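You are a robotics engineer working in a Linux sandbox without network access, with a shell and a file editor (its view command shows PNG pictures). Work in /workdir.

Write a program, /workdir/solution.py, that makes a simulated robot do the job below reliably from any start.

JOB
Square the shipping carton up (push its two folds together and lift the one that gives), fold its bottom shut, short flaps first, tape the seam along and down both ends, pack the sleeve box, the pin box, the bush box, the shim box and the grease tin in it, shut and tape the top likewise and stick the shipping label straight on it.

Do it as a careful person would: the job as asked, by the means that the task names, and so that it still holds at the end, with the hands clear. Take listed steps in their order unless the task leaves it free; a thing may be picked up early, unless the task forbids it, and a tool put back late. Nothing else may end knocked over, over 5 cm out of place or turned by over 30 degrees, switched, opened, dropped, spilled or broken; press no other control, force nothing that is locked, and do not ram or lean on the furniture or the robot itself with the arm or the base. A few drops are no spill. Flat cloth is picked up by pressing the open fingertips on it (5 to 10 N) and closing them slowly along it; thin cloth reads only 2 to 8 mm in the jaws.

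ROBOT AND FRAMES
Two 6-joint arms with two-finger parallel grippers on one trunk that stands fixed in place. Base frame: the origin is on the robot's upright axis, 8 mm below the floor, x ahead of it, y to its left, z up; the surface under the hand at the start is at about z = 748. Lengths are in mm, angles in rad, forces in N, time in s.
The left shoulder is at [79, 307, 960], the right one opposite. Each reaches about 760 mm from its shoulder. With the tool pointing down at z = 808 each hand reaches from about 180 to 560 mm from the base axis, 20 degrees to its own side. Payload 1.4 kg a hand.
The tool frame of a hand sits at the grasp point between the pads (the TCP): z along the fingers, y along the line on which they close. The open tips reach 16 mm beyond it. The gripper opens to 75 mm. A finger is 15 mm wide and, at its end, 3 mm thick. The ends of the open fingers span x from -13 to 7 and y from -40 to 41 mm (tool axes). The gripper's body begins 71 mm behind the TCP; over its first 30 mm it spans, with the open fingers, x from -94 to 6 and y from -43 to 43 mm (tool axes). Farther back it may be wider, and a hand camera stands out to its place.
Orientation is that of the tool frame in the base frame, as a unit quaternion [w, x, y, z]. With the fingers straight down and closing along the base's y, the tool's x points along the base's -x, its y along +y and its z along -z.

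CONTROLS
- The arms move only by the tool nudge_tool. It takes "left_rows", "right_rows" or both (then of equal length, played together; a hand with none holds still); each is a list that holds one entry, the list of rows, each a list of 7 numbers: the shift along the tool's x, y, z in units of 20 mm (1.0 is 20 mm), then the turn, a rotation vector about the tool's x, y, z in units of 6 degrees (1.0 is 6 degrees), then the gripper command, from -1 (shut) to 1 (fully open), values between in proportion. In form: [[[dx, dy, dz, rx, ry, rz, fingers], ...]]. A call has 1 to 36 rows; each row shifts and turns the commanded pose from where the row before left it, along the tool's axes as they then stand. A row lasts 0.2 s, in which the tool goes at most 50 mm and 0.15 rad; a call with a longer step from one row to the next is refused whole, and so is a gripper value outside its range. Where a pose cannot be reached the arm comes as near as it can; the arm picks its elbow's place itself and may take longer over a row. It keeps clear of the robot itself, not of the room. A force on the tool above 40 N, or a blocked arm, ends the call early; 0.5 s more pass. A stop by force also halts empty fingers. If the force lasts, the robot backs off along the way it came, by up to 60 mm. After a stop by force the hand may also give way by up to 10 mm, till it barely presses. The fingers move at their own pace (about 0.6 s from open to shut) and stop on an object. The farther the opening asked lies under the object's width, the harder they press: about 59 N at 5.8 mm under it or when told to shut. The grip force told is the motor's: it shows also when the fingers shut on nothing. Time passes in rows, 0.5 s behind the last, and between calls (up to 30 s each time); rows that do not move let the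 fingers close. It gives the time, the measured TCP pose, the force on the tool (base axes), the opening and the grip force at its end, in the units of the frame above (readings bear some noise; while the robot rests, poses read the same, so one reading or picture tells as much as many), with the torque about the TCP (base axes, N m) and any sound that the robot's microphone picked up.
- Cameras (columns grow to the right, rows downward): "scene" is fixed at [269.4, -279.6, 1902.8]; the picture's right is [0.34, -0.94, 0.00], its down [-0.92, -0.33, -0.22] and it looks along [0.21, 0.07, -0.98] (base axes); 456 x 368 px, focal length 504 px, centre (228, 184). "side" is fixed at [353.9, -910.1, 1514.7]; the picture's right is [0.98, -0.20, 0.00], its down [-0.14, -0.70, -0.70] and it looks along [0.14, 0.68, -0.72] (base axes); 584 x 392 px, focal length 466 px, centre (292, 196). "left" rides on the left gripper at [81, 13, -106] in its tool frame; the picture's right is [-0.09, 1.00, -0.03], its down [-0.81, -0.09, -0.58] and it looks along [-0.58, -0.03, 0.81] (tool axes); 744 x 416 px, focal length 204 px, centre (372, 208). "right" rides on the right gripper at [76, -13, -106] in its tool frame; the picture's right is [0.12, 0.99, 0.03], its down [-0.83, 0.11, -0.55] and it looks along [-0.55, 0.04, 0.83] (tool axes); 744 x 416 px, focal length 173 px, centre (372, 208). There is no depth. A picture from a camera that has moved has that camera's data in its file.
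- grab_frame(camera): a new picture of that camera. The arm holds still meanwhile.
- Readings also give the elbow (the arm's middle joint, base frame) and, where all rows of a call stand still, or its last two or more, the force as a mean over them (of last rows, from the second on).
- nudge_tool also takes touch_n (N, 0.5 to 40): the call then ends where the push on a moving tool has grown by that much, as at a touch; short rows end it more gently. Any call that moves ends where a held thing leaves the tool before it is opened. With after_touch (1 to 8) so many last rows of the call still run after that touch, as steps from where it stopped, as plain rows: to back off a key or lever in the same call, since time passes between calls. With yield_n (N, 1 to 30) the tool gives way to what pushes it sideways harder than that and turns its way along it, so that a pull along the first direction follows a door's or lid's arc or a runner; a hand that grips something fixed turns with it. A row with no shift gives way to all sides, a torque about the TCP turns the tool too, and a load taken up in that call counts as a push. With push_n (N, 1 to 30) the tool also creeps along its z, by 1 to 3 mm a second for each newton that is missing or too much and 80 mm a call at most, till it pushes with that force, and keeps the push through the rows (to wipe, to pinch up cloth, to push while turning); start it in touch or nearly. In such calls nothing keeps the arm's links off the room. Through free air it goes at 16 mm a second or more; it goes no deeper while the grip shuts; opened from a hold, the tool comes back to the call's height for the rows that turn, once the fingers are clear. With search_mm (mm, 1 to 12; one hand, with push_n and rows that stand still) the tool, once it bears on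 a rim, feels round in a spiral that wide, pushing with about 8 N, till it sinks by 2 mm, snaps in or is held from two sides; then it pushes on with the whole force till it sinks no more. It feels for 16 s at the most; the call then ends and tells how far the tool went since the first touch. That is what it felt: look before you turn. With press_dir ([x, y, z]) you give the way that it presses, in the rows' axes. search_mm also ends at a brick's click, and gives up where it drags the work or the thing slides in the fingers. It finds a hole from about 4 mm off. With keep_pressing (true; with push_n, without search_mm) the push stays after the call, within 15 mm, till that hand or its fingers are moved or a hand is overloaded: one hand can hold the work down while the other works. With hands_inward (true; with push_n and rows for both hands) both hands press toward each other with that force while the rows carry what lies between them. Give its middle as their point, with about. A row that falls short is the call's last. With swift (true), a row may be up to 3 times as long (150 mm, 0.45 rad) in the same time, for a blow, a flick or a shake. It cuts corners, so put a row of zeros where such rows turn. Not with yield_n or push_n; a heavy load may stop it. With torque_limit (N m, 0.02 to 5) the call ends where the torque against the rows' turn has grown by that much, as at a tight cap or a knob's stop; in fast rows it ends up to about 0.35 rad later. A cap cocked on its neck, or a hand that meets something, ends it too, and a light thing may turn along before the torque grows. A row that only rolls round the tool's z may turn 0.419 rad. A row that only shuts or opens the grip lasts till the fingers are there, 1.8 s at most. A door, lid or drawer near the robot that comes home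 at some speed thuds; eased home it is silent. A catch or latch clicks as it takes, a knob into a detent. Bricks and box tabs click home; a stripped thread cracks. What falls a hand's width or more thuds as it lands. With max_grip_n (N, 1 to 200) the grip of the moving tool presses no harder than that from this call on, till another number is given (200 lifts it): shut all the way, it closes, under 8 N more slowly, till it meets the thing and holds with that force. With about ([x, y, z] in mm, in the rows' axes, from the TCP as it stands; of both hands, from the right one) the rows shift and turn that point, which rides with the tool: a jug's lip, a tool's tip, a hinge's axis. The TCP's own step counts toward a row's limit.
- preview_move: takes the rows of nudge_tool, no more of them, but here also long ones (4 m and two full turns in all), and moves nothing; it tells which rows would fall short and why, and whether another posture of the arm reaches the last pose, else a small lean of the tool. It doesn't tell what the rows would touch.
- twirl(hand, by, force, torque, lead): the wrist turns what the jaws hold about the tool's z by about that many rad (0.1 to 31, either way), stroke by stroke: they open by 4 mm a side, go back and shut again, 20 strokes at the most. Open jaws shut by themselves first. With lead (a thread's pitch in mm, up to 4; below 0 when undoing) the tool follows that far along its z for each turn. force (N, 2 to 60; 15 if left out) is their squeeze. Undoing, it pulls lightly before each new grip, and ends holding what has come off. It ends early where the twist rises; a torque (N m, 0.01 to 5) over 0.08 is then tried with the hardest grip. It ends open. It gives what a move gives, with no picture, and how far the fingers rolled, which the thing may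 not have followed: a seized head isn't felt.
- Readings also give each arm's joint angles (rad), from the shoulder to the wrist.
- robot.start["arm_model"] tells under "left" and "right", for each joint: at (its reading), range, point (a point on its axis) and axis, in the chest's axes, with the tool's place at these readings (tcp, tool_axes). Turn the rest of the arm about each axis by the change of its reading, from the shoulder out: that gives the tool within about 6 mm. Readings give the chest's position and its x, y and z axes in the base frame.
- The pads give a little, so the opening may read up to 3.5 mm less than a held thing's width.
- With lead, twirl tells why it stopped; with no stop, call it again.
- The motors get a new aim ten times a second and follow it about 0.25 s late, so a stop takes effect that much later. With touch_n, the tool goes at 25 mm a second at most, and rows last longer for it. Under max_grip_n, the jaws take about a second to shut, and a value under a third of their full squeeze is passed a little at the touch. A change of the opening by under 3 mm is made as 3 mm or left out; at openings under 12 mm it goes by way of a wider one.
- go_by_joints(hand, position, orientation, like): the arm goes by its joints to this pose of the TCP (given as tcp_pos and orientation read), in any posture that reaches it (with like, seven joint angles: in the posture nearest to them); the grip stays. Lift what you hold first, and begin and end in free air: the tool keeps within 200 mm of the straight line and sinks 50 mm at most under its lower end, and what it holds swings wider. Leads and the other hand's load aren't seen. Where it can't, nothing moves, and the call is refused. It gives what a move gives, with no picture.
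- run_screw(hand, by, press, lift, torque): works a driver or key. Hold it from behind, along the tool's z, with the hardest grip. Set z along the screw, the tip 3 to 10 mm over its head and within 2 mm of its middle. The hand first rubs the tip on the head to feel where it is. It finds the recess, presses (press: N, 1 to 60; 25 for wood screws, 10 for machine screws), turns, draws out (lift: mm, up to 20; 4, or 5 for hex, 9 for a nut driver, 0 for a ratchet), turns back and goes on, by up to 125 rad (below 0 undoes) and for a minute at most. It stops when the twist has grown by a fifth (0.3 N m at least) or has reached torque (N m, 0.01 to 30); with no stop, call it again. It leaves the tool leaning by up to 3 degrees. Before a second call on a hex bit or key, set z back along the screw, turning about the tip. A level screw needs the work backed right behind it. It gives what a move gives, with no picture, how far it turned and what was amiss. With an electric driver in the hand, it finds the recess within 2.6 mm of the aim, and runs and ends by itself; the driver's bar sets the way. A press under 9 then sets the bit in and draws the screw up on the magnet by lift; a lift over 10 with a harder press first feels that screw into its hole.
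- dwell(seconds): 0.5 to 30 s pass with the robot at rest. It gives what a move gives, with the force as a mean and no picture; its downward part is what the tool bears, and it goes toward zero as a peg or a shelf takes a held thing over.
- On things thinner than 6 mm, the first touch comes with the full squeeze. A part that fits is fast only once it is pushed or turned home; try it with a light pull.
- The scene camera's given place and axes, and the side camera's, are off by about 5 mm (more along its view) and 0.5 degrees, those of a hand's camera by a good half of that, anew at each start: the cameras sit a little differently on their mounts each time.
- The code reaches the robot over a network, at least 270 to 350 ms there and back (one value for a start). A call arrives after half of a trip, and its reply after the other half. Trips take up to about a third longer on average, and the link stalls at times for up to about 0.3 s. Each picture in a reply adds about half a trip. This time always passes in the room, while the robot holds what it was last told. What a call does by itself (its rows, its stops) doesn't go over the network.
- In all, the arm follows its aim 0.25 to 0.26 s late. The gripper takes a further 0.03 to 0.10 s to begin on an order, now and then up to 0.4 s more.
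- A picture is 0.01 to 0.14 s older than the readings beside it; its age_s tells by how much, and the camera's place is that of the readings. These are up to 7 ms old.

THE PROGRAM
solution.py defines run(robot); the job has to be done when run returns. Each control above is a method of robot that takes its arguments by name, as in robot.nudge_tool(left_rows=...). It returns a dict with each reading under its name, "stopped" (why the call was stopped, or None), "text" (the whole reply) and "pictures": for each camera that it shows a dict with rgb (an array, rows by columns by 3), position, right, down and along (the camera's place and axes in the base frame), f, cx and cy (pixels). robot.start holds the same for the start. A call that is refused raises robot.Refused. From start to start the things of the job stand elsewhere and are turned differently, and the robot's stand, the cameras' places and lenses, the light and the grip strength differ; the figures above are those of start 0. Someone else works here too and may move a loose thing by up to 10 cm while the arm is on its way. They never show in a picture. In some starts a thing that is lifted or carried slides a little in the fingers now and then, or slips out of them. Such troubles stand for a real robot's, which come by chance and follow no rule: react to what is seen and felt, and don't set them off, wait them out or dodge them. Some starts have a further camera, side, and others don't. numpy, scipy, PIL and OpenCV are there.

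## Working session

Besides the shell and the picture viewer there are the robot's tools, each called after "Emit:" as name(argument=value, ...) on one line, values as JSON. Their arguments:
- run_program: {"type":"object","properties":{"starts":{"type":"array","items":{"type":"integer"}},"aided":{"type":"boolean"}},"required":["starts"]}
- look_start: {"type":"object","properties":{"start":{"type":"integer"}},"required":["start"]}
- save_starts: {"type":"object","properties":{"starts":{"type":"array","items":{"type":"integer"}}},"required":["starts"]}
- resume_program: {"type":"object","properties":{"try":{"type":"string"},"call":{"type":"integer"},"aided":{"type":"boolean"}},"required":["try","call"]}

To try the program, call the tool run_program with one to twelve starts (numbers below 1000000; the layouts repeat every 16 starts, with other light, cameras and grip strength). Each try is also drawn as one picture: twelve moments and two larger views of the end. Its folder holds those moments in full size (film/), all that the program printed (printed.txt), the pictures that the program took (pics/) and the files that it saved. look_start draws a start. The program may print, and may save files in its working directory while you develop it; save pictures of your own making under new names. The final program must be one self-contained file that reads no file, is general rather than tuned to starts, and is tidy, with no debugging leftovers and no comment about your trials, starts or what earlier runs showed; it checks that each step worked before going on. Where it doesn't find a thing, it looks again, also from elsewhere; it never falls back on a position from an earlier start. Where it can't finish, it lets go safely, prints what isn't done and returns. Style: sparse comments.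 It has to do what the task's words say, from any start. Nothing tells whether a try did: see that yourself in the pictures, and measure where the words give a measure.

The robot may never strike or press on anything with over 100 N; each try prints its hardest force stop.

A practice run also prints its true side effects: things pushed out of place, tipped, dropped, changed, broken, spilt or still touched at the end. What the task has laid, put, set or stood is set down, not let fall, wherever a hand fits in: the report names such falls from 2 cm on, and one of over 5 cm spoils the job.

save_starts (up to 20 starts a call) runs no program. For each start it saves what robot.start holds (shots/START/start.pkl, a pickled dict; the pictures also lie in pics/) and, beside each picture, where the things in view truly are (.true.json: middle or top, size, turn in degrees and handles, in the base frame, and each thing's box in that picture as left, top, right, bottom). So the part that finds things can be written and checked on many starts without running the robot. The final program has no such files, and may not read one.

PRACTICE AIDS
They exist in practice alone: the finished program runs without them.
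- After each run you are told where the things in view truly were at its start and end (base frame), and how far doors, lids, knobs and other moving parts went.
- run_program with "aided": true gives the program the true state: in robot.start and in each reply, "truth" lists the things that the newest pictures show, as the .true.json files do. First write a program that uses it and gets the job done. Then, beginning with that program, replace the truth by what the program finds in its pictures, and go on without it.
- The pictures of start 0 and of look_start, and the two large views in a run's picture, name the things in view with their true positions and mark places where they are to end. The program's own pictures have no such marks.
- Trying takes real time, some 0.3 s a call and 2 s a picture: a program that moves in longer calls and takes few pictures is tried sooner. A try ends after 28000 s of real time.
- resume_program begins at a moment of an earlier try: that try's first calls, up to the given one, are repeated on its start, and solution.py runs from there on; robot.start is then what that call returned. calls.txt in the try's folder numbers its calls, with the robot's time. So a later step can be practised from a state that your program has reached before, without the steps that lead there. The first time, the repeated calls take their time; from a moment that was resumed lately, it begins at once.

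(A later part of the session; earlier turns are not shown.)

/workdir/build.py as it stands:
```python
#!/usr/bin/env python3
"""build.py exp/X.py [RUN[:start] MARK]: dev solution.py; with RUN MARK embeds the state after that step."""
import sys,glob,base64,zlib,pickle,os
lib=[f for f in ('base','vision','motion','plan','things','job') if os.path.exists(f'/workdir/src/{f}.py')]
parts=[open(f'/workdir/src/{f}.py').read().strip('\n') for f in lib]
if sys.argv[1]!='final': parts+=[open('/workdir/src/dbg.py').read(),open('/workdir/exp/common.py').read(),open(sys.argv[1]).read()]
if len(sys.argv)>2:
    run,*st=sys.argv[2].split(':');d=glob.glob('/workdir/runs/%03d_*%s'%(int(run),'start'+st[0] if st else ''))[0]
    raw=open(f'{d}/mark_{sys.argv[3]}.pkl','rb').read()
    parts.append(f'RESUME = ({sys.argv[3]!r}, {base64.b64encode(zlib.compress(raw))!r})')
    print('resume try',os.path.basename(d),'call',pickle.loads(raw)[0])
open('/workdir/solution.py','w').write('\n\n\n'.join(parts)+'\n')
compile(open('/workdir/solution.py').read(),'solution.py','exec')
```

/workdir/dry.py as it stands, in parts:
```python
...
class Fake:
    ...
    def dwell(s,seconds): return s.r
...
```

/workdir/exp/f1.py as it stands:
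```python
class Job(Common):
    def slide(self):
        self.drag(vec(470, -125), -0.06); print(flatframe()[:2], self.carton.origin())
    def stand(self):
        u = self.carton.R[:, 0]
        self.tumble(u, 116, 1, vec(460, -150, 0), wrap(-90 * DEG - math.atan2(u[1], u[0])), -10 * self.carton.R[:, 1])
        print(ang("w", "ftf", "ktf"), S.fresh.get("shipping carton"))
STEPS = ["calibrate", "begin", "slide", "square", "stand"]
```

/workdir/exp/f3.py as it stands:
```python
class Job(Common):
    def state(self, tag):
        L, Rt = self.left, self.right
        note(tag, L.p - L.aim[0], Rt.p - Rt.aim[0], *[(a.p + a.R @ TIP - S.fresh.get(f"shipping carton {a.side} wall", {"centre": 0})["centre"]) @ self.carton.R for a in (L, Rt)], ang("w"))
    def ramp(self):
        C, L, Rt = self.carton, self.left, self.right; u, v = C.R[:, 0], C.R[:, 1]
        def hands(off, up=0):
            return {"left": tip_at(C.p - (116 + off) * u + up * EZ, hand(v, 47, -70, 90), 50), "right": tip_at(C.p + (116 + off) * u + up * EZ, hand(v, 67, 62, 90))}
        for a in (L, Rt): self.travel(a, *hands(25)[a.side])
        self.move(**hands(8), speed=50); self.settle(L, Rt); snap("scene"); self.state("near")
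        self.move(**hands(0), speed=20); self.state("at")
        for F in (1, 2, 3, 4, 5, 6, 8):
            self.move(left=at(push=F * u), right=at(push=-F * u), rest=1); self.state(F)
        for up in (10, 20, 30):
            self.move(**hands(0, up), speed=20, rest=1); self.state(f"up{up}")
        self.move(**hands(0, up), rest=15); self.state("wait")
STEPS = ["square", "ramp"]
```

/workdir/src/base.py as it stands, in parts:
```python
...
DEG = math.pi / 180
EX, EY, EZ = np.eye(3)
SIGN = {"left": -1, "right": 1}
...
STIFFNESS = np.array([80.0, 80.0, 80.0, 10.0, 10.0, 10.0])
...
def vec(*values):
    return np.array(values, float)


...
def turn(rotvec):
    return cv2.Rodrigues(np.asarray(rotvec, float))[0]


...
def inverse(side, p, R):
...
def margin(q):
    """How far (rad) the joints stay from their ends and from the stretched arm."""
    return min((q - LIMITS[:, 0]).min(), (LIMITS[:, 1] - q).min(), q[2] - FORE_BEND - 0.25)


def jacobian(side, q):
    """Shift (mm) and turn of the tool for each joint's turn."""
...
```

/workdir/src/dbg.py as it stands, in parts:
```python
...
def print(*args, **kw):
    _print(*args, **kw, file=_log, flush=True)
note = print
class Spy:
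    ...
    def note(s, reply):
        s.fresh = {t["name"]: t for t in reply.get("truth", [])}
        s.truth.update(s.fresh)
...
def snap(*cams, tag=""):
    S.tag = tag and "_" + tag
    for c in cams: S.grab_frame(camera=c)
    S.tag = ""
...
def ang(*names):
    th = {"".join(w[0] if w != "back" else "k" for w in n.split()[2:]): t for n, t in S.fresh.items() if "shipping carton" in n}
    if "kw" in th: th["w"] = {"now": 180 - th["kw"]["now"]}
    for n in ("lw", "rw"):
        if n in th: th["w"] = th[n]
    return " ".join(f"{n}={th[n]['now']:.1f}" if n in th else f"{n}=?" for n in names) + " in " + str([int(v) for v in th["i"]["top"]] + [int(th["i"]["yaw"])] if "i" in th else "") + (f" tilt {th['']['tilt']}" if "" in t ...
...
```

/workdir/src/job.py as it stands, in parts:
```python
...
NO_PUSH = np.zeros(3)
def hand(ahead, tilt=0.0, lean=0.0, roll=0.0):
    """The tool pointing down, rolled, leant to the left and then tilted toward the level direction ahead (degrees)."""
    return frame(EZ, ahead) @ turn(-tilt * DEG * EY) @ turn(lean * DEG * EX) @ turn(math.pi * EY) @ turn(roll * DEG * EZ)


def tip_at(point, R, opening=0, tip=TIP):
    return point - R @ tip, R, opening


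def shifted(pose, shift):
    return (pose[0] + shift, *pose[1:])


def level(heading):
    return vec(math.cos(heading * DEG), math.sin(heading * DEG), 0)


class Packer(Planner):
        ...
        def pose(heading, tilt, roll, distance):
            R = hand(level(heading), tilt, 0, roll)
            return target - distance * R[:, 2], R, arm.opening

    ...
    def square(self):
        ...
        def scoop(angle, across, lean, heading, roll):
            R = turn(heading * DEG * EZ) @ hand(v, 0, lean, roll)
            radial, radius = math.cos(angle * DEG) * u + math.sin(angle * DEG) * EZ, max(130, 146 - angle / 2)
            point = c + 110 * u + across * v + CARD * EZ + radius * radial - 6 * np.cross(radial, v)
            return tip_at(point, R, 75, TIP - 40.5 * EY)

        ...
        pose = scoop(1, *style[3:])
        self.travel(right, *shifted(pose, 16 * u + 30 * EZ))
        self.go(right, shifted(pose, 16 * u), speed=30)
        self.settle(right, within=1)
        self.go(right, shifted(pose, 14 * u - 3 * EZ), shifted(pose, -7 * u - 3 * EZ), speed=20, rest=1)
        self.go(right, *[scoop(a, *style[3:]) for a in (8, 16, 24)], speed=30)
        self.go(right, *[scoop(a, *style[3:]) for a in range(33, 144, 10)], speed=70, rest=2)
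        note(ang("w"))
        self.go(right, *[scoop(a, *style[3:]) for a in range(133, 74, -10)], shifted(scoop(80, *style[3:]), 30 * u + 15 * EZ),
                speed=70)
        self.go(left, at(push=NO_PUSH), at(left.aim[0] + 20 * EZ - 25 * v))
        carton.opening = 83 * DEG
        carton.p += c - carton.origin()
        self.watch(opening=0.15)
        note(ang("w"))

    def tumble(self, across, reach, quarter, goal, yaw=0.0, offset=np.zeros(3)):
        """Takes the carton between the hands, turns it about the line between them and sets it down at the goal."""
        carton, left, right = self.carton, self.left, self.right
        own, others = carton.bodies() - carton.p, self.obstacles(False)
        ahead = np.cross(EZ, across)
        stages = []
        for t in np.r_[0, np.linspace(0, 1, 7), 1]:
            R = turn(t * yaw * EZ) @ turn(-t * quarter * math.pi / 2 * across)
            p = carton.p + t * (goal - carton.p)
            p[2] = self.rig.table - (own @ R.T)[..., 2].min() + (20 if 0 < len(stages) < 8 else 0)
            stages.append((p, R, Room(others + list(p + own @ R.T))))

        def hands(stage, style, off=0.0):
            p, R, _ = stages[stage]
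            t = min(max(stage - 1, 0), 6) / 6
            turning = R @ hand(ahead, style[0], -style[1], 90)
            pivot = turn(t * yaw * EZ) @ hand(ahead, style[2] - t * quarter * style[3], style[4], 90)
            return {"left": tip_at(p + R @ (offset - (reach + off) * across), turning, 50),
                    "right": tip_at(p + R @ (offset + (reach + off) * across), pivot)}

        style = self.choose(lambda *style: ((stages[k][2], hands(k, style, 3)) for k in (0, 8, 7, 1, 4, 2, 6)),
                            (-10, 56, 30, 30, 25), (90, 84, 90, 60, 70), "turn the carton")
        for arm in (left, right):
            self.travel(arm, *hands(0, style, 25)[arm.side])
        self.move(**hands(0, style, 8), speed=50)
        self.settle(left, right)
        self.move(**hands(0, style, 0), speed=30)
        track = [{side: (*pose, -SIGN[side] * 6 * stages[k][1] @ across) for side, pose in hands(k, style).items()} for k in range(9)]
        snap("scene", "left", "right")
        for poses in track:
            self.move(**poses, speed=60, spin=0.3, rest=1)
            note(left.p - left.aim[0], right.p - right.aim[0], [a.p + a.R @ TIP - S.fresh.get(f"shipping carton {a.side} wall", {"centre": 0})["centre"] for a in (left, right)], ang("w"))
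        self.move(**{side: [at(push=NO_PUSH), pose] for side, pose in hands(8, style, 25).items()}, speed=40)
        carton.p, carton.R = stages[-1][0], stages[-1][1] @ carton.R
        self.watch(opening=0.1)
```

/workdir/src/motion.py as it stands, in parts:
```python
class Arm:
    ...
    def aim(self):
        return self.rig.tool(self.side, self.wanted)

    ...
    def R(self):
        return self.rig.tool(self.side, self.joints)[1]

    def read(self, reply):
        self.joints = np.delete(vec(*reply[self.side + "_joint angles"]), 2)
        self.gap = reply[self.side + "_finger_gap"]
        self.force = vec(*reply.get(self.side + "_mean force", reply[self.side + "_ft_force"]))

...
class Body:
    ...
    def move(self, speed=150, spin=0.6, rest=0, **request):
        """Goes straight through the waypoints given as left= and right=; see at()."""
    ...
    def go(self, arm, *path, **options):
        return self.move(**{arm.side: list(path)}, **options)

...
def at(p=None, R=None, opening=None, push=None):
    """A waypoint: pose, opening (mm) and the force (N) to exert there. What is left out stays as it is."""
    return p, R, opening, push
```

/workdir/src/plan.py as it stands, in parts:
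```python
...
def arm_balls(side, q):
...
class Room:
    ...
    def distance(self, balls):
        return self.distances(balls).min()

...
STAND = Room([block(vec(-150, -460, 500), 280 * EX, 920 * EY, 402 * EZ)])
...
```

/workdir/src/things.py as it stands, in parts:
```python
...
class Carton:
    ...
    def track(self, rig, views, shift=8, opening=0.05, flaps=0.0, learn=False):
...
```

```bash
cd /workdir; python3 - <<'EOF'
s=open('src/job.py').read()
s=s.replace("(-10, 56, 30, 30, 25), (90, 84, 90, 60, 70)","(0, 68, 30, 20, 63), (90, 84, 90, 60, 80)")
s=s.replace("-SIGN[side] * 6 * stages[k][1] @ across)","0.8 * EZ - SIGN[side] * 9 * stages[k][1] @ across)")
s=s.replace('''        snap("scene", "left", "right")
''','''        snap("scene")
        self.move(**{side: [at(push=t * pose[3]) for t in np.linspace(0, 1, 12)] for side, pose in track[0].items()})
''')
open('src/job.py','w').write(s)
EOF
sed -i 's/116, 1/117, 1/' exp/f1.py; ./build.py exp/f1.py 39 square; ./dry.py 6
```

```text
resume try 039_start6 call 77
dry 17 calls 48 s
turn the carton [46.  68.  40.9 23.3 63.2] 0.76 899 0.76 0l J4 | 0.76 0l ball[88, -14, -120]@[448, 199, 797] | 0.89 2l J5
== stand call 98 t 48
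```

Emit:
resume_program(try="039_start6", call=77, aided=true)

```text
start 6: the program ran to its end; ended at 236 s after 23 calls; force stops 0; side effects: none; picture: runs/048_start6/film.png
truly, at the start (base frame, mm): shipping carton middle [510.0, -92.0, 750.0], turned -80.0 degrees; sleeve box middle [406.0, 142.0, 762.0], turned -83.0 degrees; shipping carton inside top [469.0, -99.0, 826.0], turned -80.0 degrees; pin box middle [507.0, 183.0, 762.0], turned 64.0 degrees; bush box middle [390.0, 277.0, 764.0], turned 160.0 degrees; shim box middle [563.0, 117.0, 761.0], turned 174.0 degrees; grease tin middle [547.0, 291.0, 763.0], turned 33.0 degrees; shipping label middle [667.0, 138.0, 823.0], turned -92.0 degrees; shipping carton left bottom flap middle [423.0, -72.0, 756.0], turned to 0.0 degrees (shut 90.0, open 0.0); shipping carton front bottom flap middle [426.0, -107.0, 750.0], turned to 0.0 degrees (shut 90.0, open 0.0); shipping carton left wall middle [504.0, -57.0, 756.0], turned to 2.0 degrees (shut 90.0, open 0.0); shipping carton back bottom flap middle [453.0, -255.0, 759.0], turned to 0.0 degrees (shut 90.0, open 0.0); shipping carton right bottom flap middle [463.0, -289.0, 752.0], turned to -0.0 degrees (shut 90.0, open 0.0); shipping carton back wall middle [538.0, -239.0, 759.0], turned to 178.0 degrees (shut 90.0, open 0.0); shipping carton left top flap middle [585.0, -42.0, 756.0], turned to 0.0 degrees (shut 90.0, open 0.0); shipping carton front top flap middle [595.0, -76.0, 750.0], turned to 0.0 degrees (shut 90.0, open 0.0)
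truly, at the end (base frame, mm): shipping carton middle [449.0, 0.0, 750.0], turned -78.0 degrees; sleeve box middle [403.0, 150.0, 762.0], turned -79.0 degrees; pin box middle [507.0, 183.0, 762.0], turned 64.0 degrees; bush box middle [390.0, 277.0, 764.0], turned 160.0 degrees; shim box middle [569.0, 144.0, 761.0], turned 149.0 degrees; grease tin middle [547.0, 291.0, 763.0], turned 33.0 degrees; shipping label middle [667.0, 138.0, 823.0], turned -92.0 degrees; shipping carton back bottom flap middle [378.0, -81.0, 889.0], turned to 0.1 degrees (shut 90.0, open 0.0); shipping carton back wall middle [463.0, -63.0, 889.0], turned to 115.2 degrees (shut 90.0, open 0.0); shipping carton left bottom flap middle [352.0, 60.0, 820.0], turned to 0.3 degrees (shut 90.0, open 0.0); shipping carton back top flap middle [547.0, -44.0, 888.0], turned to 1.6 degrees (shut 90.0, open 0.0); shipping carton left wall middle [432.0, 78.0, 820.0], turned to 64.8 degrees (shut 90.0, open 0.0); shipping carton right bottom flap middle [399.0, -158.0, 819.0], turned to -0.0 degrees (shut 90.0, open 0.0); shipping carton right wall middle [480.0, -141.0, 819.0], turned to 64.8 degrees (shut 90.0, open 0.0); shipping carton front bottom flap middle [365.0, -19.0, 750.0], turned to 0.1 degrees (shut 90.0, open 0.0); shipping carton left top flap middle [513.0, 94.0, 820.0], turned to 1.5 degrees (shut 90.0, open 0.0)
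truly, parts that move: shipping carton left bottom flap turns from 90 (shut) to 0 (open) degrees: 0 at the start, 0 to 0.3 on the way, 0.3 at the end; shipping carton front bottom flap turns from 90 (shut) to 0 (open) degrees: 0 at the start, 0 to 0.1 on the way, 0.1 at the end; shipping carton left wall turns from 90 (shut) to 0 (open) degrees: 2 at the start, 2 to 78.6 on the way, 64.8 at the end; shipping carton back bottom flap turns from 90 (shut) to 0 (open) degrees: 0 at the start, 0 to 0.1 on the way, 0.1 at the end; shipping carton right bottom flap turns from 90 (shut) to 0 (open) degrees: -0 at the start, -0 to -0 on the way, -0 at the end; shipping carton back wall turns from 90 (shut) to 0 (open) degrees: 178 at the start, 101.4 to 178 on the way, 115.2 at the end; shipping carton left top flap turns from 90 (shut) to 0 (open) degrees: 0 at the start, 0 to 1.5 on the way, 1.5 at the end; shipping carton front top flap turns from 90 (shut) to 0 (open) degrees: 0 at the start, 0 to 0 on the way, 0 at the end
```

```bash
cd /workdir && ./lg
```

```text
turn the carton [46.  68.  40.9 23.3 63.2] 0.76 899 0.76 0l J4 | 0.76 0l ball[88, -14, -120]@[448, 199, 797] | 0.89 2l J5
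[-11.3 -22.2   9.5] [-10.4  19.2  -0.2] [array([-13.1,  -1.8,  13.7]), array([-32.1,  13.7, -64.2])] w=49.9 in [440, -47, 859, -74] tilt 19
[ -8.5 -23.9  21.3] [-14.3  20.5   0.3] [array([-13.2,  -5.7,  33. ]), array([-41.1,  13. , -55.6])] w=48.1 in [446, -41, 877, -73] tilt 20
[-13.6 -25.   16.8] [-10.1  20.8   1.9] [array([ -1.6, -20.4,  73.6]), array([-25.3,  -5.3, -19.8])] w=48.8 in [424, -40, 862, -73] tilt 21
[-10.6 -26.9  22.1] [-9.  20.7  4.4] [array([ 14.1, -69.8, 104.9]), array([  7.9, -32.7,  87.5])] w=68.5 in  tilt 0
[ -9.8 -25.5  20.4] [-8.2 22.7  8.1] [array([ 14.3, -79.9, 118.6]), array([  1.5, -43. , 106.9])] w=68.5 in  tilt 0
[ -9.7 -24.4  17.6] [-7.1 21.3  6.5] [array([ 14.2, -90.4, 121. ]), array([ -4.2, -56.7, 110.6])] w=68.5 in  tilt 0
[-11.  -22.7  13.4] [-5.5 21.5  8.5] [array([  13. , -100.5,  111.4]), array([ -9.1, -68.9, 107.4])] w=68.5 in  tilt 0
[-10.6 -21.9  15.1] [-4.9 21.1  7.5] [array([  13.8, -109.9,   97.7]), array([-14.7, -80.6,  92.1])] w=67.4 in  tilt 0
[-10.3 -27.5  29.7] [-4.9 21.1  6.2] [array([  13.9, -112.6,   94.7]), array([-14.6, -76.7,  72.6])] w=64.3 in  tilt 0
look [ 45.  45.   0. 210.] 1.0 0 
look [-50.  50.   0. 210.] 1.0 0 
track [ 445.7 -137.4  873.9] [-14.3  12.6   0.1] [75.2 -0.  -0.  -0.  -0.   0.  -0.  -0.   0. ] [2.3 4.2 1.3 2.6] 0.04
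w=64.8 ftf=? ktf=1.6 in  tilt 0 {'name': 'shipping carton', 'centre': [449.0, 0.0, 750.0], 'size': [220.0, 96.0, 4.0], 'yaw': -78.0, 'tilt': 0, 'foot_top_z': [748.0, 751.0]}
== stand call 100 t 234
```

```bash
cd /workdir && cat >> exp/f3.py <<'EOF'
def slide(self):
    C, L, Rt = self.carton, self.left, self.right; u, v = C.R[:, 0], C.R[:, 1]
    def hands(up, ll, lr):
        return {"left": tip_at(C.p - 114 * u + up * EZ, hand(v, 47, -ll, 90), 50), "right": tip_at(C.p + 114 * u + up * EZ, hand(v, 55, lr, 90))}
    def forces():
        out = []
        for a in (L, Rt):
            Jm = jacobian(a.side, a.wanted)[:3]; out.append((np.linalg.solve(Jm / STIFFNESS @ Jm.T / 1000, a.p - a.aim[0]) - a.push) @ C.R)
        return str(np.array(out).ravel())
    for up in (0, -15, -30, -45):
        self.move(**hands(up, 70, 62), speed=20, rest=1); self.state(f"{up} " + forces())
    self.move(**hands(-45, 60, 50), speed=20, spin=0.1, rest=1); self.state(f"60/50 " + forces())
    self.move(left=at(push=4 * u), right=at(push=-4 * u), rest=1); self.state("4N " + forces())
Job.slide = slide
STEPS = ["ramp", "slide"]
EOF
./build.py exp/f3.py 47 ramp; ./dry.py 6
```

```text
resume try 047_start6 call 97
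REACH right 0.21 clear 0 [ 510. -203.  796.] [-0.18  1.1   1.55  0.23  0.24  0.8 ] slide:self.move(**hands(up, 70, 62), speed=20, rest=1); 
REACH left 0.06 clear -5 [467.  50. 787.] [ 0.42  0.87  2.41 -1.48  0.9  -1.01] slide:self.move(**hands(-45, 60, 50), speed=20, spin=0.1
dry 6 calls 13 s

== slide call 103 t 13
```

Emit:
resume_program(try="047_start6", call=97, aided=true)

```text
start 6: the program ran to its end; ended at 233 s after 6 calls; force stops 0; side effects: order carton is still touched; order carton right is still touched; order carton left is still touched; picture: runs/049_start6/film.png
truly, at the start (base frame, mm): shipping carton middle [510.0, -92.0, 750.0], turned -80.0 degrees; sleeve box middle [406.0, 142.0, 762.0], turned -83.0 degrees; shipping carton inside top [469.0, -99.0, 826.0], turned -80.0 degrees; pin box middle [507.0, 183.0, 762.0], turned 64.0 degrees; bush box middle [390.0, 277.0, 764.0], turned 160.0 degrees; shim box middle [563.0, 117.0, 761.0], turned 174.0 degrees; grease tin middle [547.0, 291.0, 763.0], turned 33.0 degrees; shipping label middle [667.0, 138.0, 823.0], turned -92.0 degrees; shipping carton left bottom flap middle [423.0, -72.0, 756.0], turned to 0.0 degrees (shut 90.0, open 0.0); shipping carton front bottom flap middle [426.0, -107.0, 750.0], turned to 0.0 degrees (shut 90.0, open 0.0); shipping carton left wall middle [504.0, -57.0, 756.0], turned to 2.0 degrees (shut 90.0, open 0.0); shipping carton back bottom flap middle [453.0, -255.0, 759.0], turned to 0.0 degrees (shut 90.0, open 0.0); shipping carton right bottom flap middle [463.0, -289.0, 752.0], turned to -0.0 degrees (shut 90.0, open 0.0); shipping carton back wall middle [538.0, -239.0, 759.0], turned to 178.0 degrees (shut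 90.0, open 0.0); shipping carton left top flap middle [585.0, -42.0, 756.0], turned to 0.0 degrees (shut 90.0, open 0.0); shipping carton front top flap middle [595.0, -76.0, 750.0], turned to 0.0 degrees (shut 90.0, open 0.0)
truly, at the end (base frame, mm): shipping carton middle [490.0, -66.0, 772.0], turned -76.0 degrees; sleeve box middle [406.0, 142.0, 762.0], turned -83.0 degrees; shipping carton inside top [445.0, -61.0, 847.0], turned -76.0 degrees; pin box middle [507.0, 183.0, 762.0], turned 64.0 degrees; bush box middle [390.0, 277.0, 764.0], turned 160.0 degrees; shim box middle [563.0, 117.0, 761.0], turned 175.0 degrees; grease tin middle [547.0, 291.0, 763.0], turned 33.0 degrees; shipping label middle [667.0, 138.0, 823.0], turned -92.0 degrees; shipping carton left wall middle [477.0, -13.0, 805.0], turned to 31.8 degrees (shut 90.0, open 0.0); shipping carton right wall middle [528.0, -225.0, 847.0], turned to 31.8 degrees (shut 90.0, open 0.0); shipping carton back wall middle [515.0, -171.0, 880.0], turned to 148.2 degrees (shut 90.0, open 0.0); shipping carton left bottom flap middle [397.0, -33.0, 805.0], turned to 0.3 degrees (shut 90.0, open 0.0); shipping carton right bottom flap middle [448.0, -244.0, 847.0], turned to 0.3 degrees (shut 90.0, open 0.0); shipping carton left top flap middle [557.0, 6.0, 804.0], turned to 0.9 degrees (shut 90.0, open 0.0); shipping carton back bottom flap middle [431.0, -191.0, 880.0], turned to 0.0 degrees (shut 90.0, open 0.0); shipping carton right top flap middle [608.0, -205.0, 847.0], turned to -0.0 degrees (shut 90.0, open 0.0)
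truly, parts that move: shipping carton left bottom flap turns from 90 (shut) to 0 (open) degrees: 0 at the start, 0 to 0.3 on the way, 0.3 at the end; shipping carton front bottom flap turns from 90 (shut) to 0 (open) degrees: 0 at the start, 0 to 0 on the way, 0 at the end; shipping carton left wall turns from 90 (shut) to 0 (open) degrees: 2 at the start, 2 to 89.4 on the way, 31.8 at the end; shipping carton back bottom flap turns from 90 (shut) to 0 (open) degrees: 0 at the start, 0 to 0 on the way, 0 at the end; shipping carton right bottom flap turns from 90 (shut) to 0 (open) degrees: -0 at the start, -0 to 0.3 on the way, 0.3 at the end; shipping carton back wall turns from 90 (shut) to 0 (open) degrees: 178 at the start, 90.6 to 178 on the way, 148.2 at the end; shipping carton left top flap turns from 90 (shut) to 0 (open) degrees: 0 at the start, 0 to 1.4 on the way, 0.9 at the end; shipping carton front top flap turns from 90 (shut) to 0 (open) degrees: 0 at the start, 0 to 0 on the way, 0 at the end
```

```bash
cd /workdir && ./lg
```

```text
0 [-10.8  -2.9   1.7   7.9   0.6  -0.3] [-4.6 -1.3  1.1] [ 0.8 -0.  -1.4] [-1.6 -0.9  0.9] [ 1.6 -3.1 -1.9] w=88.5 in  tilt 0
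-15 [-12.5  -4.8   4.4   9.3   0.5   2.3] [-3.1 -4.7 14.5] [ 3.8 -3.4 12. ] [-3.1 -1.3 -0.1] [ 0.9 -2.8 -2.1] w=86.3 in  tilt 0
-30 [-13.4  -6.4   7.   11.4  -0.1   3.7] [-2.  -9.6 28.6] [ 6.4 -8.7 18.9] [-4.  -2.2  0.7] [ 0.2 -2.1 -9.6] w=81.4 in  tilt 0
-45 [-13.4  -7.    8.9  12.5   0.2   4.2] [  0.6 -14.   41.4] [  9.1 -11.8  21.6] [-6.7 -3.3 -0. ] [ -3.6  -1.5 -20.1] w=75.5 in  tilt 0
60/50 [-3.2 -2.3  2.4  3.3  1.7  1.7] [ -5.9 -28.5  25.4] [-2.5 12.5  9.8] [-21.3  -5.7   3.5] [-52.3 -10.  -54.9] w=31.7 in  tilt 12
4N [-0.6 -1.8  2.2 -0.2  1.6  1.7] [ -3.1 -21.8  22. ] [-1.7 11.1  9.7] [-27.7  -1.5  -0.1] [-50.7  -9.5 -55.1] w=31.8 in  tilt 12
== slide call 103 t 233
```

```bash
cd /workdir; python3 - <<'EOF'
s=open('src/job.py').read()
s=s.replace("(0, 68, 30, 20, 63), (90, 84, 90, 60, 80)","(0, 70, 10, 0, 70), (90, 86, 90, 60, 84)")
s=s.replace("0.8 * EZ - SIGN[side] * 9 * stages[k][1] @ across)","0.8 * (0 < k < 8) * EZ - SIGN[side] * 9 * stages[k][1] @ across)")
s=s.replace("        ahead = np.cross(EZ, across)\n","        ahead, skew = np.cross(EZ, across), turn((math.pi / 2 - carton.opening) * carton.R[:, 1])\n")
s=s.replace("turning = R @ hand(","turning = R @ skew @ hand(").replace("pivot = turn(t * yaw * EZ) @ hand(","pivot = R @ skew @ R.T @ turn(t * yaw * EZ) @ hand(")
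s=s.replace("""        self.go(right, *[scoop(a, *style[3:]) for a in range(133, 74, -10)], shifted(scoop(80, *style[3:]), 30 * u + 15 * EZ),
                speed=70)""","""        self.go(right, *[scoop(a, *style[3:]) for a in range(133, 90, -10)], speed=70)
        note(ang("w"))
        self.go(right, shifted(scoop(90, *style[3:]), 45 * u), speed=25)
        note(ang("w"))""")
s=s.replace("self.move(**hands(0, style, 0), speed=30)","self.move(**hands(0, style, 0), speed=20)")
open('src/job.py','w').write(s)
EOF
sed -i 's/117, 1/115, 1/' exp/f1.py; ./build.py exp/f1.py 39 slide; ./dry.py 6
```

```text
resume try 039_start6 call 57
dry 15 calls 47 s
turn the carton [56.2 73.2 38.4  0.6 70. ] -0.85 899 -0.85 0r link | -0.63 0r ball[-85, -34, -81]@[519, -303, 754] | -0.01 3r J4
Failure: there is no room to turn the carton
```

Emit:
resume_program(try="039_start6", call=57, aided=true)

```text
start 6: the program ran to its end; ended at 186 s after 22 calls; force stops 0; side effects: none; picture: runs/050_start6/film.png
truly, at the start (base frame, mm): shipping carton middle [510.0, -92.0, 750.0], turned -80.0 degrees; sleeve box middle [406.0, 142.0, 762.0], turned -83.0 degrees; shipping carton inside top [469.0, -99.0, 826.0], turned -80.0 degrees; pin box middle [507.0, 183.0, 762.0], turned 64.0 degrees; bush box middle [390.0, 277.0, 764.0], turned 160.0 degrees; shim box middle [563.0, 117.0, 761.0], turned 174.0 degrees; grease tin middle [547.0, 291.0, 763.0], turned 33.0 degrees; shipping label middle [667.0, 138.0, 823.0], turned -92.0 degrees; shipping carton left bottom flap middle [423.0, -72.0, 756.0], turned to 0.0 degrees (shut 90.0, open 0.0); shipping carton front bottom flap middle [426.0, -107.0, 750.0], turned to 0.0 degrees (shut 90.0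, open 0.0); shipping carton left wall middle [504.0, -57.0, 756.0], turned to 2.0 degrees (shut 90.0, open 0.0); shipping carton back bottom flap middle [453.0, -255.0, 759.0], turned to 0.0 degrees (shut 90.0, open 0.0); shipping carton right bottom flap middle [463.0, -289.0, 752.0], turned to -0.0 degrees (shut 90.0, open 0.0); shipping carton back wall middle [538.0, -239.0, 759.0], turned to 178.0 degrees (shut 90.0, open 0.0); shipping carton left top flap middle [585.0, -42.0, 756.0], turned to 0.0 degrees (shut 90.0, open 0.0); shipping carton front top flap middle [595.0, -76.0, 750.0], turned to 0.0 degrees (shut 90.0, open 0.0)
truly, at the end (base frame, mm): shipping carton middle [491.0, -62.0, 750.0], turned -80.0 degrees; sleeve box middle [406.0, 142.0, 762.0], turned -83.0 degrees; pin box middle [507.0, 183.0, 762.0], turned 64.0 degrees; bush box middle [390.0, 277.0, 764.0], turned 160.0 degrees; shim box middle [563.0, 117.0, 761.0], turned 175.0 degrees; grease tin middle [547.0, 291.0, 763.0], turned 33.0 degrees; shipping label middle [667.0, 138.0, 823.0], turned -92.0 degrees; shipping carton back bottom flap middle [411.0, -105.0, 901.0], turned to 0.0 degrees (shut 90.0, open 0.0); shipping carton left bottom flap middle [392.0, 19.0, 826.0], turned to 0.3 degrees (shut 90.0, open 0.0); shipping carton left wall middle [474.0, 34.0, 826.0], turned to 78.8 degrees (shut 90.0, open 0.0); shipping carton back wall middle [496.0, -90.0, 901.0], turned to 101.2 degrees (shut 90.0, open 0.0); shipping carton right bottom flap middle [432.0, -201.0, 825.0], turned to -0.0 degrees (shut 90.0, open 0.0); shipping carton right wall middle [513.0, -186.0, 825.0], turned to 78.8 degrees (shut 90.0, open 0.0); shipping carton left top flap middle [555.0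, 48.0, 825.0], turned to 1.4 degrees (shut 90.0, open 0.0); shipping carton back top flap middle [581.0, -75.0, 901.0], turned to 0.0 degrees (shut 90.0, open 0.0); shipping carton front bottom flap middle [406.0, -77.0, 750.0], turned to -0.0 degrees (shut 90.0, open 0.0)
truly, parts that move: shipping carton left bottom flap turns from 90 (shut) to 0 (open) degrees: 0 at the start, 0 to 0.3 on the way, 0.3 at the end; shipping carton front bottom flap turns from 90 (shut) to 0 (open) degrees: 0 at the start, 0 to 0 on the way, -0 at the end; shipping carton left wall turns from 90 (shut) to 0 (open) degrees: 2 at the start, 2 to 135 on the way, 78.8 at the end; shipping carton back bottom flap turns from 90 (shut) to 0 (open) degrees: 0 at the start, 0 to 0 on the way, 0 at the end; shipping carton right bottom flap turns from 90 (shut) to 0 (open) degrees: -0 at the start, -0 to -0 on the way, -0 at the end; shipping carton back wall turns from 90 (shut) to 0 (open) degrees: 178 at the start, 45 to 178 on the way, 101.2 at the end; shipping carton left top flap turns from 90 (shut) to 0 (open) degrees: 0 at the start, 0 to 1.4 on the way, 1.4 at the end; shipping carton front top flap turns from 90 (shut) to 0 (open) degrees: 0 at the start, 0 to 0 on the way, 0 at the end
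```

```bash
cd /workdir && ./lg | grep -v ^look
```

```text
square the carton [ 19.1  33.6  -4.1 -25.5  43.5 -13.   -1.7] 1.0 13 
w=135.0 in [450, -69, 826, -80]
w=91.6 in [450, -69, 827, -80]
w=78.9 in [450, -69, 827, -80]
track [492.9 -76.1 826.7] [ 7.1 -0.7  0. ] [78.9 -0.  -0.  -0.  -0.   0.  -0.  -0.   0. ] [1.9 1.8 0.3 0.2] 0.47
w=78.8 in  tilt 0
== square call 79 t 185
turn the carton [66.5 72.7 19.2  5.5 70. ] -2.06 899 -2.06 0r link | -2.06 0r J4 | -2.03 3r J4
Traceback (most recent call last):
  File "solution.py", line 945, in run
    getattr(J, name)(); mark(name)
    ~~~~~~~~~~~~~~~~^^
  File "solution.py", line 1077, in stand
    self.tumble(u, 115, 1, vec(460, -150, 0), wrap(-90 * DEG - math.atan2(u[1], u[0])), -10 * self.carton.R[:, 1])
    ~~~~~~~~~~~^^^^^^^^^^^^^^^^^^^^^^^^^^^^^^^^^^^^^^^^^^^^^^^^^^^^^^^^^^^^^^^^^^^^^^^^^^^^^^^^^^^^^^^^^^^^^^^^^^^
  File "solution.py", line 857, in tumble
    style = self.choose(lambda *style: ((stages[k][2], hands(k, style, 3)) for k in (0, 8, 7, 1, 4, 2, 6)),
  File "solution.py", line 612, in choose
    raise Failure(f"there is no room to {what}")
<run_path>.Failure: there is no room to turn the carton
```

```bash
cd /workdir && ./lg 32 | cut -c1-150 | tail -22; cat exp/e7.py | tail -18 | cut -c1-220;  ./lg 36 | cut -c1-150 | tail -5
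```

```text
40:w=43.4 30:w=42.9 20:w=33.5 10:w=23.9
100:w=97.0
80:w=77.7 70:w=68.4 60:w=59.3 50:w=49.4 40:w=45.8 30:w=43.7 20:w=34.2
110:w=107.6 120:w=118.5 130:w=128.6 140:w=135.0
 r [470. -99. 882.] off [ 4.6 -8.   2.3] F [ 3.7 -4.3  6.4]
100:w=100.6 90:w=90.4 80:w=84.4 70:w=84.3 60:w=84.3 50:w=78.8 40:w=72.5 30:w=66.4
== over call 114 t 280
        c, u, v = flatframe(); c[2] = self.rig.table; L, Rt = self.left, self.right
        a = 40 * DEG
        R = frame(-math.sin(a) * u - math.cos(a) * EZ, -v)
        tip = vec(2, -np.sign(R[2, 1]) * 40.5, 15.5)
        pr = c + 258 * u - 30 * v - R @ tip
        self.travel(Rt, pr + 12 * u + 30 * EZ, R, 75)
        self.go(Rt, at(pr + 12 * u), speed=30); self.settle(Rt, within=1)
        self.go(Rt, at(pr + 10 * u - 3 * EZ), at(pr - 10 * u - 3 * EZ), speed=20, rest=1); brief(Rt, ang("w"))
        def arc(a):
            r = max(130, 146 - a / 2); a = a * DEG
            return c + 110 * u - 30 * v + 3.7 * EZ + r * (math.cos(a) * u + math.sin(a) * EZ) + 6 * (math.sin(a) * u - math.cos(a) * EZ) - R @ tip
        for a in (8, 16, 24, 35, 50, 65, 80, 95, 105):
            self.go(Rt, at(arc(a)), speed=30, rest=2); brief(Rt, f"{a} " + ang("w"))
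        snap("side", "left")
        for a in (95, 85, 75, 65, 50):
            self.go(Rt, at(arc(a)), speed=30, rest=2); brief(Rt, f"{a} " + ang("w"))
        S.dwell(seconds=10); print(ang("w", "lbf", "kbf")); snap("side", "left")
STEPS = ["drag", "hold", "scoop"]
110 w=37.2 kbf=1.8 in [465, -70, 827, -80] tilt 0 r [ 463. -195.  854.] off [ 3.  -1.6  2.6] F [-3.2 -0.9  2.6]
20 w=50.4 kbf=1.6 in [464, -70, 827, -80] tilt 0 r [ 379. -232.  884.] off [ -1.  -30.   -8.9] F [ 6.8 -8.6 -5.3]
125 w=59.9 kbf=0.4 in [476, -56, 829, -74] tilt 2 r [ 466. -193.  843.] off [ -9.4  -1.  -15.4] F [-5.4 -0.1 -3.5]
20 w=60.6 kbf=-1.3 in [473, -57, 827, -73] tilt 0 r [ 378. -231.  883.] off [ -2.3 -29.3 -10.4] F [ 6.9 -6.5 -6. ]
== flap call 110 t 257
```

```bash
cd /workdir && cp src/job.py /tmp/job.bak && python3 - <<'EOF'
s=open('src/job.py').read()
s=s.replace("""        self.go(left, at(push=NO_PUSH), at(left.aim[0] + 20 * EZ - 25 * v))
""","""        for hold in (0, 0, 0, 25, 100):
            self.go(right, *[scoop(a, *style[3:]) for a in range(83, 144, 10)], speed=70, rest=2 + hold)
            self.go(right, *[scoop(a, *style[3:]) for a in range(133, 90, -10)], shifted(scoop(90, *style[3:]), 45 * u), speed=70)
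            note(hold, ang("w"))
        self.robot.dwell(seconds=20); note(ang("w"))
        self.go(left, at(push=NO_PUSH), at(left.aim[0] + 20 * EZ - 25 * v))
""")
open('src/job.py','w').write(s)
EOF
./build.py exp/f1.py 39 slide; cp /tmp/job.bak src/job.py; ls -d runs/032* runs/036*
```

```text
resume try 039_start6 call 57
runs/032_start6
runs/036_start6
```

Emit:
resume_program(try="039_start6", call=57, aided=true)

```text
start 6: the program ran to its end; ended at 329 s after 62 calls; force stops 0; side effects: none; picture: runs/051_start6/film.png
truly, at the start (base frame, mm): shipping carton middle [510.0, -92.0, 750.0], turned -80.0 degrees; sleeve box middle [406.0, 142.0, 762.0], turned -83.0 degrees; shipping carton inside top [469.0, -99.0, 826.0], turned -80.0 degrees; pin box middle [507.0, 183.0, 762.0], turned 64.0 degrees; bush box middle [390.0, 277.0, 764.0], turned 160.0 degrees; shim box middle [563.0, 117.0, 761.0], turned 174.0 degrees; grease tin middle [547.0, 291.0, 763.0], turned 33.0 degrees; shipping label middle [667.0, 138.0, 823.0], turned -92.0 degrees; shipping carton left bottom flap middle [423.0, -72.0, 756.0], turned to 0.0 degrees (shut 90.0, open 0.0); shipping carton front bottom flap middle [426.0, -107.0, 750.0], turned to 0.0 degrees (shut 90.0, open 0.0); shipping carton left wall middle [504.0, -57.0, 756.0], turned to 2.0 degrees (shut 90.0, open 0.0); shipping carton back bottom flap middle [453.0, -255.0, 759.0], turned to 0.0 degrees (shut 90.0, open 0.0); shipping carton right bottom flap middle [463.0, -289.0, 752.0], turned to -0.0 degrees (shut 90.0, open 0.0); shipping carton back wall middle [538.0, -239.0, 759.0], turned to 178.0 degrees (shut 90.0, open 0.0); shipping carton left top flap middle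 [585.0, -42.0, 756.0], turned to 0.0 degrees (shut 90.0, open 0.0); shipping carton front top flap middle [595.0, -76.0, 750.0], turned to 0.0 degrees (shut 90.0, open 0.0)
truly, at the end (base frame, mm): shipping carton middle [383.0, -148.0, 872.0], turned -91.0 degrees; sleeve box middle [406.0, 142.0, 762.0], turned -83.0 degrees; shipping carton inside top [460.0, -150.0, 914.0], turned -91.0 degrees; pin box middle [507.0, 183.0, 762.0], turned 64.0 degrees; bush box middle [390.0, 277.0, 764.0], turned 160.0 degrees; shim box middle [562.0, 120.0, 761.0], turned 177.0 degrees; grease tin middle [547.0, 291.0, 763.0], turned 33.0 degrees; shipping label middle [667.0, 138.0, 823.0], turned -92.0 degrees; shipping carton left bottom flap middle [463.0, -38.0, 954.0], turned to 0.2 degrees (shut 90.0, open 0.0); shipping carton right bottom flap middle [457.0, -261.0, 954.0], turned to 0.0 degrees (shut 90.0, open 0.0); shipping carton front bottom flap middle [383.0, -148.0, 958.0], turned to -0.0 degrees (shut 90.0, open 0.0); shipping carton left wall middle [463.0, -38.0, 872.0], turned to 90.4 degrees (shut 90.0, open 0.0); shipping carton right wall middle [457.0, -261.0, 872.0], turned to 90.4 degrees (shut 90.0, open 0.0); shipping carton back bottom flap middle [537.0, -151.0, 958.0], turned to 0.0 degrees (shut 90.0, open 0.0); shipping carton left top flap middle [463.0, -39.0, 790.0], turned to 1.4 degrees (shut 90.0, open 0.0); shipping carton front top flap middle [384.0, -148.0, 786.0], turned to 1.2 degrees (shut 90.0, open 0.0)
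truly, parts that move: shipping carton left bottom flap turns from 90 (shut) to 0 (open) degrees: 0 at the start, 0 to 0.2 on the way, 0.2 at the end; shipping carton front bottom flap turns from 90 (shut) to 0 (open) degrees: 0 at the start, 0 to 0 on the way, -0 at the end; shipping carton left wall turns from 90 (shut) to 0 (open) degrees: 2 at the start, 2 to 92.6 on the way, 90.4 at the end; shipping carton back bottom flap turns from 90 (shut) to 0 (open) degrees: 0 at the start, 0 to 0 on the way, 0 at the end; shipping carton right bottom flap turns from 90 (shut) to 0 (open) degrees: -0 at the start, -0 to -0 on the way, 0 at the end; shipping carton back wall turns from 90 (shut) to 0 (open) degrees: 178 at the start, 45 to 178 on the way, 89.6 at the end; shipping carton left top flap turns from 90 (shut) to 0 (open) degrees: 0 at the start, 0 to 1.4 on the way, 1.4 at the end; shipping carton front top flap turns from 90 (shut) to 0 (open) degrees: 0 at the start, 0 to 1.2 on the way, 1.2 at the end
```

```bash
cd /workdir && ./lg | grep -v ^look | head -12
```

```text
square the carton [ 19.1  33.6  -4.1 -25.5  43.5 -13.   -1.7] 1.0 13 
w=135.0 in [451, -68, 826, -80] tilt 0
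w=91.1 in [451, -68, 827, -80] tilt 0
w=78.6 in [451, -68, 827, -80] tilt 0
0 w=85.1 in [451, -68, 827, -80] tilt 0
0 w=88.3 in [451, -67, 827, -79] tilt 0
0 w=90.0 in [451, -67, 827, -79] tilt 0
25 w=92.1 in [451, -66, 827, -79] tilt 0
100 w=92.3 in [451, -66, 827, -79] tilt 0
w=92.3 in [451, -66, 827, -79] tilt 0
track [491.7 -56.8 828.1] [ 5.8 18.7  0.4] [92.5 -0.  -0.  -0.  -0.   0.   0.  -0.   0. ] [1.9 1.8 0.3 0.2] 0.43
w=92.3 in [451, -66, 827, -79] tilt 0
```

```bash
cd /workdir && ./lg | grep -v ^look | tail -n +13 | cut -c1-170
```

```text
== square call 94 t 274
turn the carton [36.2 72.2 53.1  0.  70. ] 0.57 899 0.57 2r J4 | 0.60 3r J5 | 0.60 0r J5
[-2.5 -1.6  0.3] [-2.8  1.2 -0.4] [array([-11.5,   0.9,   2.4]), array([-12.4,  -3.5,  -0.4])] w=92.6 in [450, -69, 827, -79] tilt 0
[-2.1 -1.7 -0.8] [-2.4  2.   5.5] [array([-11.1,  -0.2,   4.2]), array([-13. ,  -2.7,  -0.3])] w=89.9 in  tilt 3
[-10.4  -1.5  -8.3] [-4.4  2.7  2.2] [array([-11.4,   0.3,   8.7]), array([-12.5,  -3.7,   3.6])] w=85.1 in [440, -72, 883, -79] tilt 18
[-9.6 -1.8 -5.8] [-3.5  1.1 -0.3] [array([-11.6,   1.4,  10.9]), array([-12.3,  -2.9,   7.8])] w=87.3 in [441, -90, 914, -81] tilt 32
[-5.  -1.8  5.2] [-2.   0.5  1.9] [array([-12. ,   1.6,  10.6]), array([-10.9,  -3. ,  10.2])] w=89.8 in [446, -107, 943, -84] tilt 45
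[-3.6 -1.   7.1] [-2.7  1.5  0.5] [array([-10.4,   1.4,  11.7]), array([-8.3, -2.5, 12.8])] w=89.9 in [450, -121, 953, -87] tilt 59
[-1.3 -0.6  6.9] [-3.2  2.2 -3.6] [array([-8.3,  0.8, 12.9]), array([-5.2, -2.2, 12.1])] w=90.0 in [455, -135, 949, -90] tilt 74
[-0.9  0.1  5.5] [-3.7  3.1 -2.6] [array([-7.1,  1.1, 11.7]), array([-1. , -1.9, 13.2])] w=90.0 in [460, -150, 935, -92] tilt 89
[-0.3  0.   6.2] [-3.8  2.5  0.4] [array([-5.4,  2. , 11.4]), array([-0.1, -2.5, 12.2])] w=90.2 in [460, -150, 918, -92] tilt 90
track [ 458.2 -149.9  873.9] [-1.8  0.1 -1.8] [90.7 -0.   0.  -0.  -0.   0.   0.  -0.   0. ] [1.8 1.8 0.3 0.4] 0.3
w=90.4 ftf=1.2 ktf=? in [460, -150, 914, -91] tilt 90 {'name': 'shipping carton', 'centre': [383.0, -148.0, 872.0], 'size': [220.0, 96.0, 4.0], 'yaw': -91.0, 'tilt': 90, 
== stand call 119 t 328
```

View /workdir/runs/051_start6/film.png

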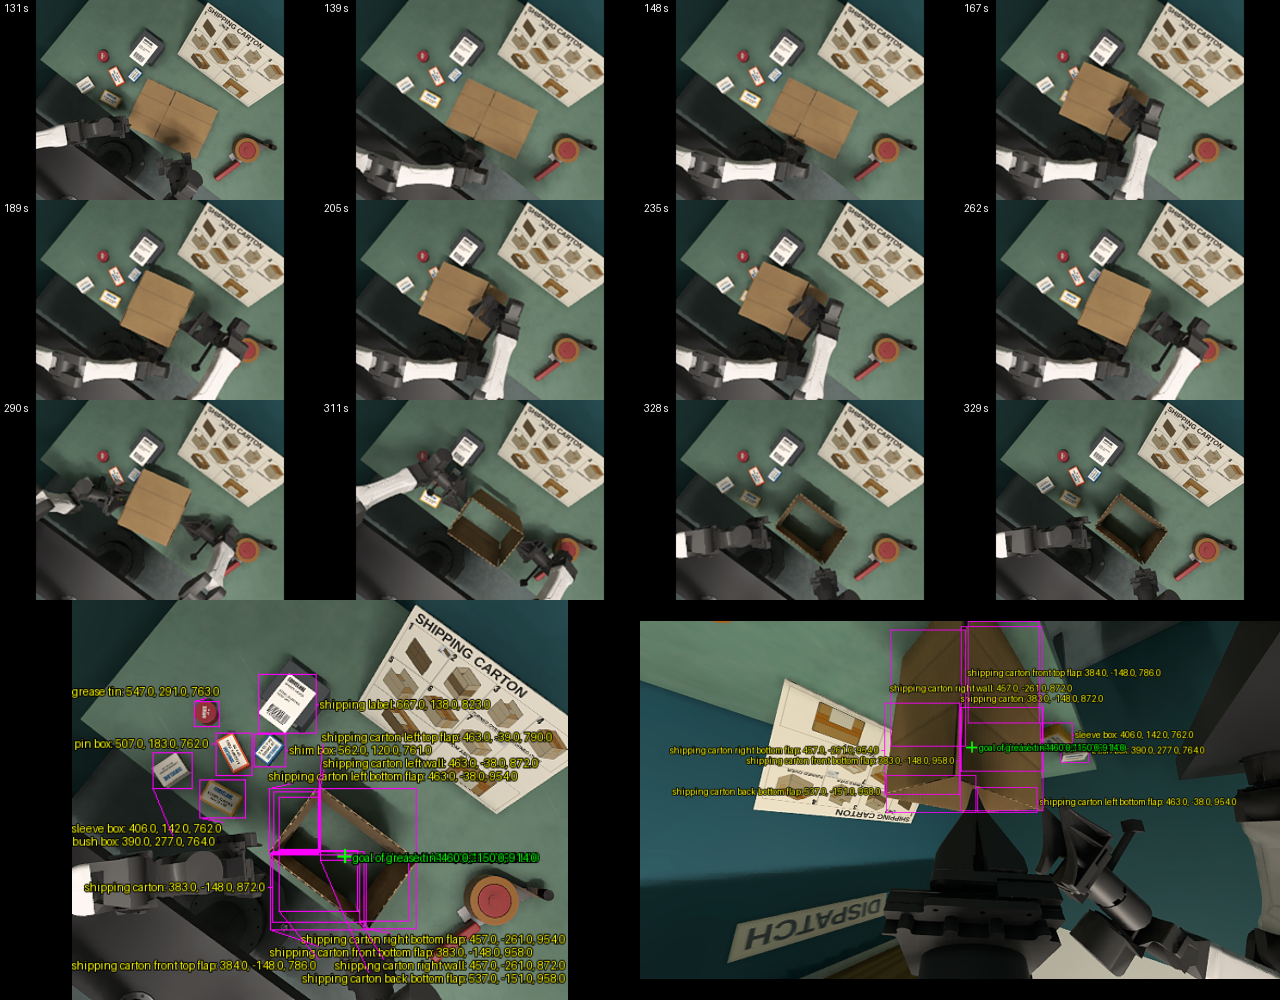

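```bash
cd /workdir && cat > /tmp/t1.py <<'EOF'
exec(open('/workdir/tools/common.py').read());exec(open('/workdir/src/job.py').read())
import itertools
from multiprocessing import Pool
ROLLER = vec(141.5, -50.5, 29)
def gp(roller,d,lean,tilt,rev):
    c, s = math.cos(lean * DEG), math.sin(lean * DEG)
    x, y = -(c * EZ + s * d), -(c * d - s * EZ)
    G = np.column_stack([x, y, np.cross(x, y)])
    return roller + G @ (vec(-50,-17.5,24) - ROLLER), G @ turn((180-tilt)*DEG*EY)@turn(rev*math.pi*EZ)
def m(*a):
    p,R=gp(*a);q=inverse('right',p,R)
    return min(margin(q),(STAND.distance(arm_balls('right',q)[7:-1])-30)/60)
def f(a):
    x,y=a;out=[]
    for rev in (0,1):
      res=[]
      for hd in range(0,360,15):
        d=level(hd);best=(-9,)
        for tilt in ((-10,10,25,40) if not rev else (0,20,40,55)):
            w=9
            for H in (916,844):
                c=vec(x,y,H)
                for s,z,leans in ((-126,-55,(-20,-8,5)),(126,-55,(55,70)),(-120,10,(-20,-8,5)),(120,10,(55,70)),(126,-55,(15,))):
                    if w>best[0]: w=min(w,max(m(c+s*d+z*EZ,d,l,tilt,rev) for l in leans))
            best=max(best,(round(w,2),hd,tilt))
        res.append(best)
      out.append(f"rev{rev}: "+' '.join(f"{r[0]}@{r[1]}/{r[2]}" for r in sorted(res)[::-1][:4]))
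    return f"{x} {y} "+' | '.join(out)
print('\n'.join(Pool().map(f,list(itertools.product((300,380,460),(-300,-200,-100,0))))))
EOF
python3 /tmp/t1.py
```

```text
300 -300 rev0: -0.43@90/40 -0.43@75/25 -0.53@60/25 -0.62@45/10 | rev1: 0.17@105/20 0.16@120/20 0.16@90/20 0.07@75/20
300 -200 rev0: -0.59@120/40 -0.68@105/40 -0.71@90/40 -0.77@75/25 | rev1: 0.19@135/20 0.18@120/20 0.17@150/20 0.16@105/20
300 -100 rev0: -0.49@180/40 -0.59@120/40 -0.72@165/25 -0.74@135/40 | rev1: 0.35@165/40 0.32@150/40 0.26@135/20 0.19@120/20
300 0 rev0: -0.36@195/40 -0.58@180/40 -0.76@210/10 -0.78@135/40 | rev1: 0.43@165/20 0.42@150/20 0.3@135/20 0.11@180/40
380 -300 rev0: -0.58@135/25 -0.67@90/40 -0.7@75/40 -0.79@150/40 | rev1: 0.35@120/40 0.32@105/20 0.24@90/20 0.18@75/20
380 -200 rev0: -0.51@150/25 -0.68@105/40 -0.76@165/40 -0.77@60/10 | rev1: 0.36@135/40 0.34@120/20 0.26@105/20 0.2@150/40
380 -100 rev0: -0.44@180/40 -0.5@165/25 -0.76@105/-10 -0.78@150/25 | rev1: 0.44@135/20 0.42@150/40 0.32@120/20 0.22@105/20
380 0 rev0: -0.35@180/40 -0.63@195/10 -0.69@165/40 -0.75@105/-10 | rev1: 0.45@135/20 0.44@150/20 0.36@165/20 0.31@120/20
460 -300 rev0: -0.44@135/40 -0.68@75/-10 -0.74@120/25 -0.74@90/-10 | rev1: 0.51@105/20 0.38@90/20 0.34@120/20 0.29@75/0
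460 -200 rev0: -0.37@150/40 -0.51@165/25 -0.68@90/-10 -0.72@135/25 | rev1: 0.53@120/20 0.4@105/20 0.34@135/20 0.34@90/0
460 -100 rev0: -0.38@165/25 -0.64@180/10 -0.65@150/40 -0.7@105/-10 | rev1: 0.48@120/20 0.43@135/20 0.34@150/20 0.34@105/20
460 0 rev0: -0.53@180/10 -0.57@165/40 -0.74@120/-10 -0.74@105/-10 | rev1: 0.44@135/20 0.41@120/20 0.4@150/20 0.38@105/0
```

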